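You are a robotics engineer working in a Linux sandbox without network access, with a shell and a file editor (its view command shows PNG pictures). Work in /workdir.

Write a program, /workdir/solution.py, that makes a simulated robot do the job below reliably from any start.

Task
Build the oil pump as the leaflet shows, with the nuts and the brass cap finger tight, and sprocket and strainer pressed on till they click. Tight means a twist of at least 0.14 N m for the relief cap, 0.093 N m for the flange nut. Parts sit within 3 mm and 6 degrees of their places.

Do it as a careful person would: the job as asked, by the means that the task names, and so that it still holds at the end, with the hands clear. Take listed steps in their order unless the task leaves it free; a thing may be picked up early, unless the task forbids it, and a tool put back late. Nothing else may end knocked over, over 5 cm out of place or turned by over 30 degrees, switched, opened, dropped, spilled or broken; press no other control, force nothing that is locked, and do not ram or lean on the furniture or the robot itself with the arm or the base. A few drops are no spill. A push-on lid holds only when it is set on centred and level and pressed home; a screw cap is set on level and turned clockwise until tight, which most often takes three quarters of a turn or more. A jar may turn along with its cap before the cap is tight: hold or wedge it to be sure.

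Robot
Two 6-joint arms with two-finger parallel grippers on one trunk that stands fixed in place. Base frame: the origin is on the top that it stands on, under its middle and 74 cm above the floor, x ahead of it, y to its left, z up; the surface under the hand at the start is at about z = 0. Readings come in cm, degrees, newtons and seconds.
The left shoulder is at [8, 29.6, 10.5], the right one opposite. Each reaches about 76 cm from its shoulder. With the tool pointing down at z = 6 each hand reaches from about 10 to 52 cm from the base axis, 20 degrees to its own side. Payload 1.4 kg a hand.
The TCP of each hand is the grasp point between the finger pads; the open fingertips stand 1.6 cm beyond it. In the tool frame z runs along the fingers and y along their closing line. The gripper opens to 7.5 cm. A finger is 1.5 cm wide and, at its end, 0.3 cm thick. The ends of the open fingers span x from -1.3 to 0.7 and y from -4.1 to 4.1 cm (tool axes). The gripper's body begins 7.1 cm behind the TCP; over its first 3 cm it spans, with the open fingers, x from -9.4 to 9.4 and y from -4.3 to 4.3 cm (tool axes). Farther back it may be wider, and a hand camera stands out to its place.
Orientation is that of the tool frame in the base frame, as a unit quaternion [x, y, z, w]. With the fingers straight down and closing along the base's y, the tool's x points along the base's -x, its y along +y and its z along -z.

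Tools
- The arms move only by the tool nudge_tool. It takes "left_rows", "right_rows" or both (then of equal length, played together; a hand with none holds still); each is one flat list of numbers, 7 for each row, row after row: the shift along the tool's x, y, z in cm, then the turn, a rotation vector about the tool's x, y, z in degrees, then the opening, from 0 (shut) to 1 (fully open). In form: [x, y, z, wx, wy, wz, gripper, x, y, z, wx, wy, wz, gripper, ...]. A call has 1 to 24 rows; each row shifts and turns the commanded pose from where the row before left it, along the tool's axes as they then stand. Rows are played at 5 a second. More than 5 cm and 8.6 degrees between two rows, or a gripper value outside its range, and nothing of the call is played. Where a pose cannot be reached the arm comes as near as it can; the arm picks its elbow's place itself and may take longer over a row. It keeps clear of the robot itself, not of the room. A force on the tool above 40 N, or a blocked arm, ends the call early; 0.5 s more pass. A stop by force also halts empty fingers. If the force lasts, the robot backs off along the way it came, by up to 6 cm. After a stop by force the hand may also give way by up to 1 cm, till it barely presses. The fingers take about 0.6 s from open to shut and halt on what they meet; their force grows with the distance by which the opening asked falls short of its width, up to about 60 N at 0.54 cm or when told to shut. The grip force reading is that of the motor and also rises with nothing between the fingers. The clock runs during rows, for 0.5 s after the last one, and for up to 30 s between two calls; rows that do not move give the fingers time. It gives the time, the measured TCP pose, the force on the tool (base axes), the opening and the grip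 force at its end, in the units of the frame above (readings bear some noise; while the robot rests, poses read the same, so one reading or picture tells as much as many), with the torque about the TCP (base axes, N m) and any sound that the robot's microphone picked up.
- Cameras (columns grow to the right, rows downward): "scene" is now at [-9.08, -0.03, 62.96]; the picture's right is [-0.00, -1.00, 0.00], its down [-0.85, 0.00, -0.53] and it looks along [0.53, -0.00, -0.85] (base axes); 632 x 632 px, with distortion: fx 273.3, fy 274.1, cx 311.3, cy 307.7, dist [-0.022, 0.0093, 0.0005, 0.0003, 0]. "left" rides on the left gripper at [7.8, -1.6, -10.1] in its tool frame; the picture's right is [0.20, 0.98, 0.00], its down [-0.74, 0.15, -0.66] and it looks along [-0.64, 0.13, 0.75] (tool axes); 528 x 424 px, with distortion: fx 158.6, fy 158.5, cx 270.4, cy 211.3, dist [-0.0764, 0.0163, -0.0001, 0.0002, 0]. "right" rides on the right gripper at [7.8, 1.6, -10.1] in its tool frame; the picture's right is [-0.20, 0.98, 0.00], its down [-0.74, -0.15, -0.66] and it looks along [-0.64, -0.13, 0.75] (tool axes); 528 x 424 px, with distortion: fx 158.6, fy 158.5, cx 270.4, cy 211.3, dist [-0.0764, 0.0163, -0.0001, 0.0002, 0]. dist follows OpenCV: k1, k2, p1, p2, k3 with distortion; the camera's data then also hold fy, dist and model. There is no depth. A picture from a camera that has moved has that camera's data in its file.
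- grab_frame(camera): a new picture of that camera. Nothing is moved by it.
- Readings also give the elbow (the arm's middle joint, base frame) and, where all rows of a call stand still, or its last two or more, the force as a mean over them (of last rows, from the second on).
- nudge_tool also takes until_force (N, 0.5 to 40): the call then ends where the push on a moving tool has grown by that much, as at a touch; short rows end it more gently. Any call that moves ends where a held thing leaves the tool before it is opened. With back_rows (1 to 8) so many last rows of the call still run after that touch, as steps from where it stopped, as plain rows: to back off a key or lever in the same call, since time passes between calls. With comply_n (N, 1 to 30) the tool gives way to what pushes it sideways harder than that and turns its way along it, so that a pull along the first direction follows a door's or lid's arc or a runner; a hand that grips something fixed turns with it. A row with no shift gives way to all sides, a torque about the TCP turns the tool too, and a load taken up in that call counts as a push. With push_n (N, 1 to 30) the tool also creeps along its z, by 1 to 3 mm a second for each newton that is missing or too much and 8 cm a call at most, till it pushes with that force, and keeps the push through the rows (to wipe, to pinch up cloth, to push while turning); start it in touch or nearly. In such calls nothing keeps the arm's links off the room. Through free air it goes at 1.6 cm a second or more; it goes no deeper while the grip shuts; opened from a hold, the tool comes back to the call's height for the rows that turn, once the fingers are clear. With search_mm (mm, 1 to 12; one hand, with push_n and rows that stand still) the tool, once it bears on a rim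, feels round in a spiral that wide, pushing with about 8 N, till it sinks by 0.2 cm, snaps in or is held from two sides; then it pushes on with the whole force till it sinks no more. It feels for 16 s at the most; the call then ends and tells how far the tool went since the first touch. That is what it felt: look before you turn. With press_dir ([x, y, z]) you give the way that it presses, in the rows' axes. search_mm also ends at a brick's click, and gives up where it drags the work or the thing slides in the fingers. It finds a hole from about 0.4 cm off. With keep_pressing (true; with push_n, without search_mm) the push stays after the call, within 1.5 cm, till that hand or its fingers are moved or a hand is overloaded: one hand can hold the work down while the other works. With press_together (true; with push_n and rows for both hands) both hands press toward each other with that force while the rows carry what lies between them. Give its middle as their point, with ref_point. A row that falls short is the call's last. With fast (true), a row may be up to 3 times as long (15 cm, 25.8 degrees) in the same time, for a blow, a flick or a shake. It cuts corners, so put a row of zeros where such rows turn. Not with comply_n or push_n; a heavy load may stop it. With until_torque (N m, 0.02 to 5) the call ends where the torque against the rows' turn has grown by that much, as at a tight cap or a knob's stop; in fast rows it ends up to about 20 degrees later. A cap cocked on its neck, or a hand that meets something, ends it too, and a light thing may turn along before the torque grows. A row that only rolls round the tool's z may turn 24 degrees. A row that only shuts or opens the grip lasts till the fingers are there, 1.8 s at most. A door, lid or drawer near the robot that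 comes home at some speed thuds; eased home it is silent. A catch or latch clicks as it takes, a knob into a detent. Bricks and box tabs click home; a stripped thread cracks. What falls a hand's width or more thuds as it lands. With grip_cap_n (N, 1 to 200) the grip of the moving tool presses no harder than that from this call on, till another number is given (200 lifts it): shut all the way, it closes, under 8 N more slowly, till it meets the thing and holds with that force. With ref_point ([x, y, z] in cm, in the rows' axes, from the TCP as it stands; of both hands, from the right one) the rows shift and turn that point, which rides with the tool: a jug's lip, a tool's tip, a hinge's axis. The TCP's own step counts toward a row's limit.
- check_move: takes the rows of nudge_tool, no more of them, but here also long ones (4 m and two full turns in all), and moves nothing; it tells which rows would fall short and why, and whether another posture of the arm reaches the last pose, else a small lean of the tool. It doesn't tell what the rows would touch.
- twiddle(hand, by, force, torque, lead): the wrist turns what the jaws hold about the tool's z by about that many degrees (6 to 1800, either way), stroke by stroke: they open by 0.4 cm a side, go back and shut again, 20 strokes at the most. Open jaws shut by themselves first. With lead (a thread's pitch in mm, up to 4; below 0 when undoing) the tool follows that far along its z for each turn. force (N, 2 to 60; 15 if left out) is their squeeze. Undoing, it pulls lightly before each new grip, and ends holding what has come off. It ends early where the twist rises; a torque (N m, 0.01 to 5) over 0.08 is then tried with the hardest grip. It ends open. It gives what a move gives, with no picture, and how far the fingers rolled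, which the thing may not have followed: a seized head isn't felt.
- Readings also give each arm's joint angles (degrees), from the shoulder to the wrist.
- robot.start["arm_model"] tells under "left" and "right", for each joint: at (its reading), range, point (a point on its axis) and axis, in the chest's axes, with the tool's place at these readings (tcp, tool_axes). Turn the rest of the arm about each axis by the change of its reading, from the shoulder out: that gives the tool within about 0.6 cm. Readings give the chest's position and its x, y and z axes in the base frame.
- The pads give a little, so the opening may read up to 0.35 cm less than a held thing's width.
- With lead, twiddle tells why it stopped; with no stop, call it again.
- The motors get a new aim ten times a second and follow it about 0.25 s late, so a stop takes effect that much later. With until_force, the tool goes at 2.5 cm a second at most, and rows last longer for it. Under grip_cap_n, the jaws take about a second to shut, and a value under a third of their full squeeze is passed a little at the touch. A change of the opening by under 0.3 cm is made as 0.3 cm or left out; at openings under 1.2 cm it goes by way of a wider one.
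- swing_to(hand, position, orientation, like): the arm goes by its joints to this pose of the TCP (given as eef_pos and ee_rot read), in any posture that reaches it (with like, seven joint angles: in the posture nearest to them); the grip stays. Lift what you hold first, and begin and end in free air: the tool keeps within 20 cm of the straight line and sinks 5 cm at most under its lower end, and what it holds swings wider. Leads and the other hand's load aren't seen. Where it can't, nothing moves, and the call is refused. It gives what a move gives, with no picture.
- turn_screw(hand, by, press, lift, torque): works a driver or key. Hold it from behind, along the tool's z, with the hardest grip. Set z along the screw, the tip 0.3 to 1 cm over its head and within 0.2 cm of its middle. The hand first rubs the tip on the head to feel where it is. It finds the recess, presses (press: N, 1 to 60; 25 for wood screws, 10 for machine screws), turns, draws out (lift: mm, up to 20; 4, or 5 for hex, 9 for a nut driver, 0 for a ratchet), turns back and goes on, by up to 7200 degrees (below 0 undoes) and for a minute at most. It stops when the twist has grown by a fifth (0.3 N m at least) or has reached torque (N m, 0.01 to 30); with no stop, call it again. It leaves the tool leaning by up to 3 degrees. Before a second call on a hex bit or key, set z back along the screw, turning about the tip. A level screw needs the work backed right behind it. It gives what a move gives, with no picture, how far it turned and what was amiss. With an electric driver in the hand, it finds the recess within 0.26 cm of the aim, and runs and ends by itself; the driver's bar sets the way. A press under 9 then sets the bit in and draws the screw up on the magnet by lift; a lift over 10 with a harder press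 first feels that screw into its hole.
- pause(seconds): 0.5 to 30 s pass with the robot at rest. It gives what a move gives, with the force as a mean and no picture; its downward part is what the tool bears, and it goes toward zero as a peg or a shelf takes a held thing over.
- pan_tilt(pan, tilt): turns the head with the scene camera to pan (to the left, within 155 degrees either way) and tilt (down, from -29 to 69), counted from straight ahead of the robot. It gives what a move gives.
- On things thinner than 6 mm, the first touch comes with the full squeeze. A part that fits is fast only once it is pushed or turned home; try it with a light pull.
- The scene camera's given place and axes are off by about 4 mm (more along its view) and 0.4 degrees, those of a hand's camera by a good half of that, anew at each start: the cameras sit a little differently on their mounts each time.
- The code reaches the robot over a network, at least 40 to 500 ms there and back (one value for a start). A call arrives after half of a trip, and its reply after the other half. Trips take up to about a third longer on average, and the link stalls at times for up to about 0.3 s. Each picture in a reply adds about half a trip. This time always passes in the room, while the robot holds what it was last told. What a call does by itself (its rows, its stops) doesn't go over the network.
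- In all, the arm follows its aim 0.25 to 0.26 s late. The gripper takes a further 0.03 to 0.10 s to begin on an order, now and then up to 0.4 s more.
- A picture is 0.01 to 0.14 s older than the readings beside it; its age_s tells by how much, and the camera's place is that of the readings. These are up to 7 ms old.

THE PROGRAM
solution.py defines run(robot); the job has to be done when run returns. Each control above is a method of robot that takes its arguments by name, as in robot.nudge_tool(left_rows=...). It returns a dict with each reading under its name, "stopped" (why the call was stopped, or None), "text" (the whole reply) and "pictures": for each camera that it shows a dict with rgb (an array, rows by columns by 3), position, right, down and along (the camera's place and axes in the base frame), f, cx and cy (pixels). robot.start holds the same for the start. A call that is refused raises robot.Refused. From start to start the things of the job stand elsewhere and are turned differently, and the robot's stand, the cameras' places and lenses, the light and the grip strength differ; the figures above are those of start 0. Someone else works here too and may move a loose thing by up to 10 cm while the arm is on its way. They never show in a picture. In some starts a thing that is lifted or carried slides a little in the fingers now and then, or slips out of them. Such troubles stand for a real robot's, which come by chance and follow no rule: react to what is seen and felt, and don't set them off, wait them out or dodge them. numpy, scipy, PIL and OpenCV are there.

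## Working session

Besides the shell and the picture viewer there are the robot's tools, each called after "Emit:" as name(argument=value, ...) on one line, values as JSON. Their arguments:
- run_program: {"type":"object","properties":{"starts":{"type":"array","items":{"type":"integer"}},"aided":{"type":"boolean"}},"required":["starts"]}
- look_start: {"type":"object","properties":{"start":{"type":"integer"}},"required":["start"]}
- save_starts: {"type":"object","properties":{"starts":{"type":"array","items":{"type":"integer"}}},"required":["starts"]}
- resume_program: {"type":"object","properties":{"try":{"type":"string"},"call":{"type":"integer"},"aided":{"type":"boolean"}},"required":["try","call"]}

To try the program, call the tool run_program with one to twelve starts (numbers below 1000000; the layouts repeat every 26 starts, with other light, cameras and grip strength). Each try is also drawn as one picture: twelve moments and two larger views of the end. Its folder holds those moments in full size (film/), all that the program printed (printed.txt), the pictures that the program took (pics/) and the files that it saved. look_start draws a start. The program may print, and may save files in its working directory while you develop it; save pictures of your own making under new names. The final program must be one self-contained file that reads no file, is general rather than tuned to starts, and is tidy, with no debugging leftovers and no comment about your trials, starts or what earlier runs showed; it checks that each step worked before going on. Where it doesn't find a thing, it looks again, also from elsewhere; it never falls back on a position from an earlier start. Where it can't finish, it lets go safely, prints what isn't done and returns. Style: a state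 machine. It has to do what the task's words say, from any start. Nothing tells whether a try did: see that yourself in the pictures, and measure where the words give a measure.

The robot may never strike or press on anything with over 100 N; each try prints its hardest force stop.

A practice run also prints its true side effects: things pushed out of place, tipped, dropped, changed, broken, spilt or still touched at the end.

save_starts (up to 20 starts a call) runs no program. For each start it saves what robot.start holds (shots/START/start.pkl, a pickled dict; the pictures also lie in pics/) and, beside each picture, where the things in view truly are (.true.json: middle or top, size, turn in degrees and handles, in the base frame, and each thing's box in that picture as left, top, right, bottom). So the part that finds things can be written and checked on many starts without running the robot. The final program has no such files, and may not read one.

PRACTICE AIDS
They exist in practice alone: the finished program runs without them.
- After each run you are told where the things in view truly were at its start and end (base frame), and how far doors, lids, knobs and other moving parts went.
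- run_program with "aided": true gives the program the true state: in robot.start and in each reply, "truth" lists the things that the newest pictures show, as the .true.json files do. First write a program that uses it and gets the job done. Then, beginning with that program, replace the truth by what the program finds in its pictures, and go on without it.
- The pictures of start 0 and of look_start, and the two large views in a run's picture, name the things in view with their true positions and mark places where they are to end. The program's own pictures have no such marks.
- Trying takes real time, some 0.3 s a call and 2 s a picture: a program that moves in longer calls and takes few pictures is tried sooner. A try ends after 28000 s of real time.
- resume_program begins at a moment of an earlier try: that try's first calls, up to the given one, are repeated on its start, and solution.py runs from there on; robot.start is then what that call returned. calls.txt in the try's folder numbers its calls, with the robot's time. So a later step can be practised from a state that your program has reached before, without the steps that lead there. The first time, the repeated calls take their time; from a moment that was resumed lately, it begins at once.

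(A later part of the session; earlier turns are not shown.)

Emit:
run_program(starts=[78,81,89,91,80,85,96,97,98,103,105,126], aided=true)

```text
start 78: the program ran to its end; ended at 1606 s after 1402 calls; force stops 0; side effects: none; picture: runs/027_start78/film.png
truly, at the start (base frame, cm): long shaft gear middle [14.6, 24.0, 3.7], turned -78.0 degrees; short shaft gear middle [13.3, 7.3, 2.4], turned -135.0 degrees; pump cover middle [37.5, 17.2, 1.1], turned 117.0 degrees; relief piston middle [69.6, -10.8, 2.1], turned -21.0 degrees; relief spring middle [55.5, 1.4, 1.3], turned 81.0 degrees; flange nut middle [58.2, -31.9, 0.6], turned -19.0 degrees; flange nut middle [51.7, 4.5, 0.6], turned -164.0 degrees; flange nut middle [30.1, -27.9, 0.6], turned 170.0 degrees; relief cap middle [39.0, -36.0, 1.5], turned 34.0 degrees; drive sprocket middle [23.9, -20.0, 0.7], turned -66.0 degrees; oil strainer middle [30.6, -14.5, 1.6], turned -6.0 degrees; leaflet middle [61.4, 18.6, 13.3], turned -45.0 degrees
truly, at the end (base frame, cm): long shaft gear middle [37.1, -3.1, 4.9], turned -144.0 degrees; pump cover middle [37.5, -3.5, 5.9], turned -45.0 degrees; relief spring middle [39.4, -9.1, 5.4], turned 122.0 degrees; flange nut middle [42.4, -3.5, 6.2], turned 18.0 degrees; flange nut middle [37.4, -8.4, 6.2], turned -166.0 degrees; flange nut middle [34.5, -0.6, 6.2], turned -150.0 degrees; relief cap middle [43.3, -9.3, 6.3], turned 79.0 degrees; drive sprocket middle [37.1, -3.1, 7.8], turned -39.0 degrees; oil strainer middle [40.7, 1.7, 7.0], turned -121.0 degrees; leaflet middle [61.4, 18.6, 13.3], turned -45.0 degrees; white grease can middle [18.4, 63.6, 9.7], turned -44.0 degrees
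Setback in SET_IN: the relief spring does not go in
Setback in REGRIP: the grip on the relief spring reads 0.06 cm instead of 1.2 cm
The pump is built.

start 81: the program ran to its end; ended at 912 s after 643 calls; force stops 0; side effects: op nut2 is still touched; picture: runs/027_start81/film.png
truly, at the start (base frame, cm): long shaft gear middle [49.3, 2.9, 3.7], turned -45.0 degrees; short shaft gear middle [27.2, 40.6, 2.4], turned -40.0 degrees; pump cover middle [26.3, 14.6, 1.1], turned 173.0 degrees; relief piston middle [17.2, 7.4, 2.1], turned -85.0 degrees; relief spring middle [43.9, 1.8, 1.3], turned 49.0 degrees; flange nut middle [52.4, -37.7, 0.6], turned 74.0 degrees; flange nut middle [48.5, -3.6, 0.6], turned 26.0 degrees; flange nut middle [2.6, -16.7, 0.6], turned 14.0 degrees; relief cap middle [32.5, -16.2, 1.5], turned 160.0 degrees; drive sprocket middle [12.9, 19.8, 0.7], turned -69.0 degrees; oil strainer middle [24.9, -8.4, 2.0], turned 20.0 degrees; leaflet middle [64.0, -1.2, 13.3], turned -89.0 degrees; engine oil bottle middle [68.0, -60.0, 10.2], turned -89.0 degrees; white grease can middle [68.0, 62.0, 9.7], turned -89.0 degrees; white grease can cap middle [68.0, 62.0, 18.7], turned -89.0 degrees
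truly, at the end (base frame, cm): long shaft gear middle [34.0, 1.6, 4.9], turned -39.0 degrees; short shaft gear middle [34.0, -1.6, 3.6], turned -124.0 degrees; pump cover middle [34.0, 1.0, 5.9], turned -89.0 degrees; relief piston middle [17.2, 7.4, 2.1], turned -85.0 degrees; relief spring middle [43.9, 1.8, 1.3], turned 49.0 degrees; flange nut middle [37.5, -2.4, 6.2], turned 93.0 degrees; flange nut middle [34.0, 5.2, 6.2], turned 50.0 degrees; flange nut middle [2.7, -16.6, 10.8], turned 14.0 degrees; relief cap middle [32.5, -16.2, 1.5], turned 160.0 degrees; drive sprocket middle [12.9, 19.8, 0.7], turned -69.0 degrees; oil strainer middle [24.9, -8.4, 2.0], turned 20.0 degrees
Setback in SET_DOWN: the right arm has no free way
Setback in SET_DOWN: the right arm has no free way
Setback in SET_DOWN: the right arm has no free way
Setback in SET_DOWN: the right arm has no free way
Setback in SET_DOWN: the right arm has no free way
Setback in SET_DOWN: the right arm has no free way
Setback in SET_DOWN: the right arm has no free way
Setback in SET_DOWN: the right arm has no free way
Setback in SET_DOWN: the right arm has no free way
Setback in SET_DOWN: the right arm has no free way
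Setback in SET_DOWN: the right arm has no free way
Setback in SET_DOWN: the right arm has no free way
Setback in SET_DOWN: the right arm has no free way
Setback in SET_DOWN: the right arm has no free way
Setback in SET_DOWN: the right arm has no free way
Setback in SET_DOWN: the right arm has no free way
Setback in SET_DOWN: the right arm has no free way
Setback in SET_DOWN: the right arm has no free way
Not done: flange nut, relief piston, relief spring, relief cap, drive sprocket, oil strainer

start 89: the program ran to its end; ended at 1478 s after 1124 calls; force stops 0; side effects: none; picture: runs/027_start89/film.png
truly, at the start (base frame, cm): long shaft gear middle [38.3, 41.8, 3.7], turned 145.0 degrees; short shaft gear middle [26.3, 51.1, 2.4], turned -134.0 degrees; pump cover middle [7.6, 52.8, 1.1], turned -110.0 degrees; relief piston middle [20.0, 17.7, 2.1], turned -122.0 degrees; relief spring middle [23.8, 16.6, 1.3], turned -111.0 degrees; flange nut middle [38.7, 34.9, 0.6], turned -51.0 degrees; flange nut middle [7.2, 14.1, 0.6], turned -167.0 degrees; flange nut middle [42.7, 23.0, 0.6], turned -110.0 degrees; relief cap middle [33.5, 24.5, 1.5], turned -145.0 degrees; drive sprocket middle [37.1, 55.4, 0.7], turned 45.0 degrees; oil strainer middle [6.4, 76.4, 1.6], turned 116.0 degrees; engine oil bottle middle [58.0, -20.0, 10.2], turned -89.0 degrees; leaflet middle [53.3, 48.4, 13.3], turned -88.0 degrees
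truly, at the end (base frame, cm): long shaft gear middle [24.0, 41.6, 4.9], turned 159.0 degrees; short shaft gear middle [24.0, 38.4, 3.6], turned -141.0 degrees; pump cover middle [24.0, 41.0, 5.9], turned -90.0 degrees; flange nut middle [27.5, 37.6, 6.2], turned 4.0 degrees; flange nut middle [20.5, 37.6, 6.2], turned -104.0 degrees; flange nut middle [24.0, 45.2, 6.2], turned -41.0 degrees; relief cap middle [24.0, 32.8, 6.3], turned -115.0 degrees; drive sprocket middle [24.0, 41.6, 7.8], turned 40.0 degrees; oil strainer middle [30.0, 42.4, 7.0], turned -73.0 degrees; leaflet middle [53.3, 48.4, 13.3], turned -88.0 degrees; engine oil bottle middle [58.0, -20.0, 10.2], turned -89.0 degrees
Setback in PRESS: a move of the left arm fell short
The pump is built.

start 91: the program ran to its end; ended at 2045 s after 1131 calls; force stops 0; side effects: none; picture: runs/027_start91/film.png
truly, at the start (base frame, cm): long shaft gear middle [24.5, 80.4, 3.7], turned 78.0 degrees; pump cover middle [10.9, 49.8, 1.1], turned 39.0 degrees; relief piston middle [4.7, 16.4, 2.1], turned 151.0 degrees; relief spring middle [16.2, 13.7, 1.3], turned 177.0 degrees; flange nut middle [17.9, 29.1, 0.6], turned 14.0 degrees; flange nut middle [26.2, 14.2, 0.6], turned 108.0 degrees; flange nut middle [24.9, 6.0, 0.6], turned 101.0 degrees; relief cap middle [20.1, 0.5, 1.5], turned -42.0 degrees; drive sprocket middle [21.9, 69.6, 0.7], turned -104.0 degrees; oil strainer middle [9.2, 64.2, 1.6], turned 35.0 degrees; leaflet middle [49.8, 50.4, 13.3], turned -77.0 degrees; engine oil bottle middle [63.0, -20.0, 10.2], turned -89.0 degrees
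truly, at the end (base frame, cm): long shaft gear middle [29.0, 41.6, 4.9], turned 37.0 degrees; pump cover middle [28.9, 41.0, 5.9], turned -90.0 degrees; relief piston middle [4.7, 16.4, 2.1], turned 151.0 degrees; relief spring middle [16.2, 13.7, 1.3], turned 177.0 degrees; flange nut middle [17.9, 29.0, 0.6], turned 13.0 degrees; flange nut middle [29.0, 45.2, 6.2], turned -131.0 degrees; flange nut middle [32.5, 37.6, 6.2], turned 136.0 degrees; relief cap middle [20.1, 0.5, 1.5], turned -42.0 degrees; oil strainer middle [9.2, 64.2, 1.6], turned 35.0 degrees; leaflet middle [49.8, 50.4, 13.3], turned -77.0 degrees; engine oil bottle middle [63.0, -20.0, 10.2], turned -89.0 degrees
Setback in TAKE: the pump cover is no longer where it was seen
Setback in INSPECT: there is no flange nut to be gripped where it was seen
Setback in SLIDE: a move of the right arm fell short
Setback in INSPECT: there is no flange nut to be gripped where it was seen
Setback in SLIDE: a move of the right arm fell short
Setback in INSPECT: there is no flange nut to be gripped where it was seen
Setback in INSPECT: there is no flange nut to be gripped where it was seen
Setback in INSPECT: there is no flange nut to be gripped where it was seen
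Setback in INSPECT: there is no flange nut to be gripped where it was seen
Setback in INSPECT: there is no flange nut to be gripped where it was seen
Setback in INSPECT: there is no flange nut to be gripped where it was seen
Setback in INSPECT: there is no flange nut to be gripped where it was seen
Setback in INSPECT: there is no flange nut to be gripped where it was seen
Setback in INSPECT: there is no flange nut to be gripped where it was seen
Setback in INSPECT: there is no flange nut to be gripped where it was seen
Not done: flange nut, relief piston, relief spring, relief cap, drive sprocket, oil strainer

start 80: the program ran to its end; ended at 1391 s after 1110 calls; force stops 0; side effects: none; picture: runs/027_start80/film.png
truly, at the start (base frame, cm): long shaft gear middle [62.7, 13.5, 3.7], turned 51.0 degrees; short shaft gear middle [49.8, -3.2, 2.4], turned 22.0 degrees; pump cover middle [47.6, 28.7, 1.1], turned -80.0 degrees; relief piston middle [21.0, -8.7, 2.1], turned -157.0 degrees; relief spring middle [26.2, 8.7, 1.3], turned -29.0 degrees; flange nut middle [11.2, -11.7, 0.6], turned -165.0 degrees; flange nut middle [33.1, -20.1, 0.6], turned 93.0 degrees; flange nut middle [36.5, -13.1, 0.6], turned 10.0 degrees; relief cap middle [34.4, -2.5, 1.5], turned -142.0 degrees; drive sprocket middle [25.9, 17.4, 0.7], turned 150.0 degrees; oil strainer middle [55.6, 43.4, 1.6], turned 58.0 degrees; leaflet middle [63.0, -14.5, 13.3], turned -131.0 degrees; engine oil bottle middle [23.3, -58.7, 10.2], turned -134.0 degrees
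truly, at the end (base frame, cm): pump cover middle [42.4, 8.5, 5.9], turned -136.0 degrees; flange nut middle [45.4, 11.5, 6.2], turned -100.0 degrees; flange nut middle [42.5, 3.6, 6.2], turned 108.0 degrees; flange nut middle [37.5, 8.6, 6.2], turned 2.0 degrees; relief cap middle [36.6, 2.7, 6.3], turned -164.0 degrees; drive sprocket middle [42.8, 8.9, 7.8], turned 155.0 degrees; oil strainer middle [47.7, 5.2, 7.0], turned -91.0 degrees; engine oil bottle middle [23.3, -58.7, 10.2], turned -134.0 degrees; leaflet middle [63.0, -14.5, 13.3], turned -131.0 degrees
The pump is built.

start 85: the program ran to its end; ended at 1363 s after 1117 calls; force stops 0; side effects: none; picture: runs/027_start85/film.png
truly, at the start (base frame, cm): long shaft gear middle [20.2, 9.7, 3.7], turned 51.0 degrees; short shaft gear middle [52.6, -11.7, 2.4], turned -82.0 degrees; pump cover middle [51.2, 27.6, 1.1], turned -139.0 degrees; relief piston middle [35.2, -29.4, 2.1], turned 64.0 degrees; relief spring middle [23.5, -34.7, 1.3], turned -104.0 degrees; flange nut middle [16.0, -5.4, 0.6], turned -59.0 degrees; flange nut middle [41.4, -30.3, 0.6], turned -43.0 degrees; flange nut middle [26.4, -17.4, 0.6], turned -87.0 degrees; relief cap middle [42.4, -55.7, 1.5], turned -29.0 degrees; drive sprocket middle [34.0, 10.9, 0.7], turned 101.0 degrees; oil strainer middle [32.1, 23.0, 1.6], turned -12.0 degrees; leaflet middle [67.1, -12.1, 13.3], turned -89.0 degrees; white grease can middle [73.0, 47.0, 9.7], turned -89.0 degrees; white grease can cap middle [73.0, 47.0, 18.7], turned -89.0 degrees
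truly, at the end (base frame, cm): long shaft gear middle [39.0, -13.4, 4.9], turned 21.0 degrees; pump cover middle [39.0, -14.0, 5.9], turned -90.0 degrees; flange nut middle [42.5, -17.4, 6.2], turned -118.0 degrees; flange nut middle [35.5, -17.4, 6.2], turned -57.0 degrees; flange nut middle [39.0, -9.8, 6.2], turned -113.0 degrees; relief cap middle [39.0, -22.2, 6.3], turned 16.0 degrees; drive sprocket middle [39.0, -13.4, 7.8], turned 85.0 degrees; oil strainer middle [45.0, -12.6, 7.0], turned 120.0 degrees
The pump is built.

start 96: the program ran to its end; ended at 1507 s after 1206 calls; force stops 0; side effects: none; picture: runs/027_start96/film.png
truly, at the start (base frame, cm): long shaft gear middle [32.1, 63.0, 3.7], turned 164.0 degrees; short shaft gear middle [35.6, 59.6, 1.8], turned -88.0 degrees; pump cover middle [52.7, 58.5, 1.1], turned -83.0 degrees; relief piston middle [17.4, 28.0, 2.1], turned 150.0 degrees; relief spring middle [29.6, 19.3, 1.3], turned -113.0 degrees; flange nut middle [24.5, 7.2, 0.6], turned -141.0 degrees; flange nut middle [21.1, 12.8, 0.6], turned -111.0 degrees; flange nut middle [40.9, 18.6, 0.6], turned -56.0 degrees; relief cap middle [49.9, 12.4, 1.5], turned -140.0 degrees; drive sprocket middle [21.8, 75.2, 0.7], turned 137.0 degrees; oil strainer middle [25.9, 39.3, 1.6], turned 149.0 degrees; engine oil bottle middle [73.0, -20.0, 10.2], turned -89.0 degrees; leaflet middle [70.8, 47.6, 13.3], turned -91.0 degrees
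truly, at the end (base frame, cm): long shaft gear middle [39.0, 41.6, 4.9], turned 138.0 degrees; short shaft gear middle [39.0, 38.4, 3.6], turned -10.0 degrees; pump cover middle [39.0, 41.1, 5.9], turned -90.0 degrees; flange nut middle [42.5, 37.6, 6.2], turned -133.0 degrees; flange nut middle [39.0, 45.2, 6.2], turned -56.0 degrees; flange nut middle [35.5, 37.6, 6.2], turned -14.0 degrees; relief cap middle [39.0, 32.8, 6.3], turned -127.0 degrees; drive sprocket middle [39.0, 41.6, 7.8], turned 100.0 degrees; oil strainer middle [45.0, 42.4, 7.0], turned 167.0 degrees
Setback in TAKE: the drive sprocket is no longer where it was seen
The pump is built.

start 97: the program ran to its end; ended at 619 s after 415 calls; force stops 0; side effects: none; picture: runs/027_start97/film.png
truly, at the start (base frame, cm): long shaft gear middle [36.2, 71.1, 3.7], turned 72.0 degrees; short shaft gear middle [34.5, 65.3, 2.4], turned -180.0 degrees; pump cover middle [22.7, 41.5, 1.1], turned -71.0 degrees; relief piston middle [47.7, 14.6, 2.1], turned 126.0 degrees; relief spring middle [37.5, 17.4, 1.3], turned 105.0 degrees; flange nut middle [41.0, 22.6, 0.6], turned 147.0 degrees; flange nut middle [33.7, 18.8, 0.6], turned -124.0 degrees; flange nut middle [21.2, 20.7, 0.6], turned -33.0 degrees; relief cap middle [36.8, 3.2, 1.5], turned -163.0 degrees; drive sprocket middle [59.2, 73.4, 0.7], turned 172.0 degrees; oil strainer middle [25.7, 56.2, 1.6], turned -120.0 degrees; leaflet middle [63.3, 30.4, 13.3], turned -84.0 degrees; engine oil bottle middle [73.0, -20.0, 10.2], turned -89.0 degrees
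truly, at the end (base frame, cm): long shaft gear middle [39.0, 41.6, 4.9], turned 27.0 degrees; short shaft gear middle [39.0, 38.4, 3.6], turned 135.0 degrees; pump cover middle [15.9, 38.7, 1.1], turned -68.0 degrees; relief piston middle [47.7, 14.6, 2.1], turned 126.0 degrees; relief spring middle [37.5, 17.4, 1.3], turned 105.0 degrees; flange nut middle [41.0, 22.6, 0.6], turned 147.0 degrees; flange nut middle [33.7, 18.8, 0.6], turned -124.0 degrees; flange nut middle [21.2, 20.7, 0.6], turned -33.0 degrees; relief cap middle [36.8, 3.2, 1.5], turned -163.0 degrees; drive sprocket middle [59.2, 73.4, 0.7], turned 172.0 degrees; oil strainer middle [25.7, 56.2, 1.6], turned -120.0 degrees; leaflet middle [63.3, 30.4, 13.3], turned -84.0 degrees
Setback in TAKE: the pump cover is no longer where it was seen
Setback in INSPECT: there is no pump cover to be gripped where it was seen
Setback in INSPECT: there is no pump cover to be gripped where it was seen
Setback in INSPECT: there is no pump cover to be gripped where it was seen
Setback in INSPECT: there is no pump cover to be gripped where it was seen
Setback in INSPECT: there is no pump cover to be gripped where it was seen
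Setback in INSPECT: there is no pump cover to be gripped where it was seen
Setback in INSPECT: there is no pump cover to be gripped where it was seen
Setback in INSPECT: there is no pump cover to be gripped where it was seen
Setback in INSPECT: there is no pump cover to be gripped where it was seen
Not done: pump cover, flange nut, flange nut, flange nut, relief piston, relief spring, relief cap, drive sprocket, oil strainer

start 98: the program ran to its end; ended at 2373 s after 1689 calls; force stops 0; side effects: none; picture: runs/027_start98/film.png
truly, at the start (base frame, cm): long shaft gear middle [31.7, 34.4, 3.7], turned -74.0 degrees; short shaft gear middle [24.3, 37.3, 2.4], turned 132.0 degrees; pump cover middle [19.4, 19.8, 1.1], turned -38.0 degrees; relief piston middle [36.4, 18.5, 2.1], turned -113.0 degrees; relief spring middle [45.8, -31.0, 1.3], turned 124.0 degrees; flange nut middle [21.0, -3.2, 0.6], turned -4.0 degrees; flange nut middle [23.4, -13.3, 0.6], turned 97.0 degrees; flange nut middle [37.2, -9.8, 0.6], turned -109.0 degrees; relief cap middle [50.1, -20.1, 1.5], turned -7.0 degrees; drive sprocket middle [49.3, 24.4, 0.7], turned 164.0 degrees; oil strainer middle [51.3, 11.5, 1.6], turned 60.0 degrees; leaflet middle [68.5, -1.9, 13.3], turned -96.0 degrees; engine oil bottle middle [73.0, -55.0, 10.2], turned -89.0 degrees
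truly, at the end (base frame, cm): long shaft gear middle [39.0, 6.6, 4.9], turned -124.0 degrees; pump cover middle [39.0, 6.1, 5.9], turned -90.0 degrees; relief piston middle [36.4, 18.5, 2.1], turned -113.0 degrees; relief spring middle [45.8, -31.0, 1.3], turned 124.0 degrees; flange nut middle [35.5, 2.6, 6.2], turned 17.0 degrees; flange nut middle [39.0, 10.2, 6.2], turned 139.0 degrees; flange nut middle [42.5, 2.6, 6.2], turned -100.0 degrees; relief cap middle [50.1, -20.1, 1.5], turned -7.0 degrees; drive sprocket middle [49.3, 24.4, 0.7], turned 164.0 degrees; oil strainer middle [51.3, 11.5, 1.6], turned 60.0 degrees
Setback in INSPECT: there is no relief piston to be gripped where it was seen
Setback in INSPECT: there is no relief piston to be gripped where it was seen
Setback in SEARCH: the relief piston is not to be found
Setback in INSPECT: there is no relief piston to be gripped where it was seen
Setback in SEARCH: the relief piston is not to be found
Not done: relief piston, relief spring, relief cap, drive sprocket, oil strainer

start 103: the program crashed; ended at 284 s after 154 calls; force stops 0; side effects: none; picture: runs/027_start103/film.png
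truly, at the start (base frame, cm): long shaft gear middle [45.0, 26.0, 3.7], turned -137.0 degrees; short shaft gear middle [55.2, 33.6, 2.4], turned 79.0 degrees; pump cover middle [72.5, 7.7, 1.1], turned -176.0 degrees; relief piston middle [20.8, 10.0, 2.1], turned 172.0 degrees; relief spring middle [24.6, -8.6, 1.3], turned 19.0 degrees; flange nut middle [0.9, -13.4, 0.6], turned -166.0 degrees; flange nut middle [39.9, -12.0, 0.6], turned 18.0 degrees; flange nut middle [43.6, -9.0, 0.6], turned -27.0 degrees; relief cap middle [30.1, 13.7, 1.5], turned -53.0 degrees; drive sprocket middle [62.2, 38.8, 0.7], turned -133.0 degrees; oil strainer middle [45.7, -3.0, 2.1], turned 145.0 degrees; leaflet middle [52.4, -20.6, 13.3], turned -133.0 degrees; engine oil bottle middle [19.8, -62.2, 10.2], turned -134.0 degrees
truly, at the end (base frame, cm): long shaft gear middle [45.0, 26.0, 3.7], turned -137.0 degrees; short shaft gear middle [55.2, 33.6, 2.4], turned 79.0 degrees; pump cover middle [72.5, 7.7, 1.1], turned -176.0 degrees; relief piston middle [20.8, 10.0, 2.1], turned 172.0 degrees; relief spring middle [24.6, -8.6, 1.3], turned 19.0 degrees; flange nut middle [0.9, -13.4, 0.6], turned -166.0 degrees; flange nut middle [39.9, -12.0, 0.6], turned 18.0 degrees; flange nut middle [43.6, -9.0, 0.6], turned -27.0 degrees; relief cap middle [30.1, 13.7, 1.5], turned -53.0 degrees; drive sprocket middle [62.2, 38.8, 0.7], turned -133.0 degrees; oil strainer middle [45.7, -3.0, 2.1], turned 145.0 degrees
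Traceback (most recent call last):
  File "solution.py", line 2548, in run
    globals()['JOB'] = Job(robot); JOB.run()
                                   ~~~~~~~^^
  File "solution.py", line 2275, in run
    state = getattr(self, state.name.lower())()
  File "solution.py", line 2502, in new
    try: r = old(j)
             ~~~^^^
  File "solution.py", line 2357, in inspect
    self.thing, self.grasp = self.plan(parts, [arm])
                             ~~~~~~~~~^^^^^^^^^^^^^^
  File "solution.py", line 2315, in plan
    arm.shunned = []
    ^^^^^^^^^^^
AttributeError: 'NoneType' object has no attribute 'shunned' and no __dict__ for setting new attributes

start 105: the program ran to its end; ended at 1417 s after 1158 calls; force stops 0; side effects: none; picture: runs/027_start105/film.png
truly, at the start (base frame, cm): long shaft gear middle [44.3, 28.4, 3.7], turned 141.0 degrees; short shaft gear middle [43.7, 39.7, 2.4], turned -168.0 degrees; pump cover middle [31.3, 22.6, 1.1], turned 113.0 degrees; relief piston middle [30.6, 10.3, 2.1], turned 84.0 degrees; relief spring middle [43.4, 1.3, 1.3], turned -78.0 degrees; flange nut middle [28.1, -21.4, 0.6], turned 66.0 degrees; flange nut middle [30.8, -0.9, 0.6], turned 85.0 degrees; flange nut middle [44.4, -4.9, 0.6], turned 163.0 degrees; relief cap middle [34.3, -17.4, 1.5], turned 73.0 degrees; drive sprocket middle [65.4, 39.5, 0.7], turned -50.0 degrees; oil strainer middle [60.5, 9.9, 1.6], turned -29.0 degrees; engine oil bottle middle [30.4, -51.6, 10.2], turned -134.0 degrees; leaflet middle [62.9, -12.3, 13.3], turned -128.0 degrees
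truly, at the end (base frame, cm): long shaft gear middle [49.9, 16.0, 4.9], turned 123.0 degrees; short shaft gear middle [47.6, 13.8, 3.6], turned 166.0 degrees; pump cover middle [49.5, 15.6, 5.9], turned -136.0 degrees; flange nut middle [52.5, 18.5, 6.2], turned 107.0 degrees; flange nut middle [44.6, 15.6, 6.2], turned 74.0 degrees; flange nut middle [49.6, 10.7, 6.2], turned 153.0 degrees; relief cap middle [43.7, 9.8, 6.3], turned 90.0 degrees; drive sprocket middle [49.9, 16.0, 7.8], turned -74.0 degrees; oil strainer middle [54.7, 12.3, 7.0], turned 68.0 degrees; engine oil bottle middle [30.4, -51.6, 10.2], turned -134.0 degrees
The pump is built.

start 126: the program ran to its end; ended at 1433 s after 1036 calls; force stops 0; side effects: none; picture: runs/027_start126/film.png
truly, at the start (base frame, cm): long shaft gear middle [59.1, 48.3, 3.7], turned -147.0 degrees; short shaft gear middle [48.7, 32.4, 2.4], turned -118.0 degrees; pump cover middle [32.7, 42.2, 1.1], turned -16.0 degrees; relief piston middle [29.5, 19.7, 2.1], turned 130.0 degrees; relief spring middle [35.1, -1.5, 1.3], turned -169.0 degrees; flange nut middle [24.1, 21.6, 0.6], turned -145.0 degrees; flange nut middle [13.5, -13.8, 0.6], turned 79.0 degrees; flange nut middle [15.1, 3.3, 0.6], turned 45.0 degrees; relief cap middle [23.1, -4.4, 1.5], turned -117.0 degrees; drive sprocket middle [52.2, 43.7, 0.7], turned -108.0 degrees; oil strainer middle [60.3, 11.9, 1.6], turned -123.0 degrees; engine oil bottle middle [23.3, -51.6, 10.2], turned -134.0 degrees; leaflet middle [63.0, -7.5, 13.3], turned -138.0 degrees
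truly, at the end (base frame, cm): pump cover middle [42.4, 15.6, 5.9], turned -135.0 degrees; flange nut middle [37.5, 15.6, 6.2], turned 136.0 degrees; flange nut middle [42.5, 10.7, 6.2], turned 139.0 degrees; flange nut middle [45.4, 18.5, 6.2], turned 79.0 degrees; relief cap middle [36.6, 9.8, 6.3], turned -90.0 degrees; drive sprocket middle [42.8, 16.0, 7.8], turned -138.0 degrees; oil strainer middle [47.7, 12.3, 7.0], turned 164.0 degrees; engine oil bottle middle [23.3, -51.6, 10.2], turned -134.0 degrees
The pump is built.
```

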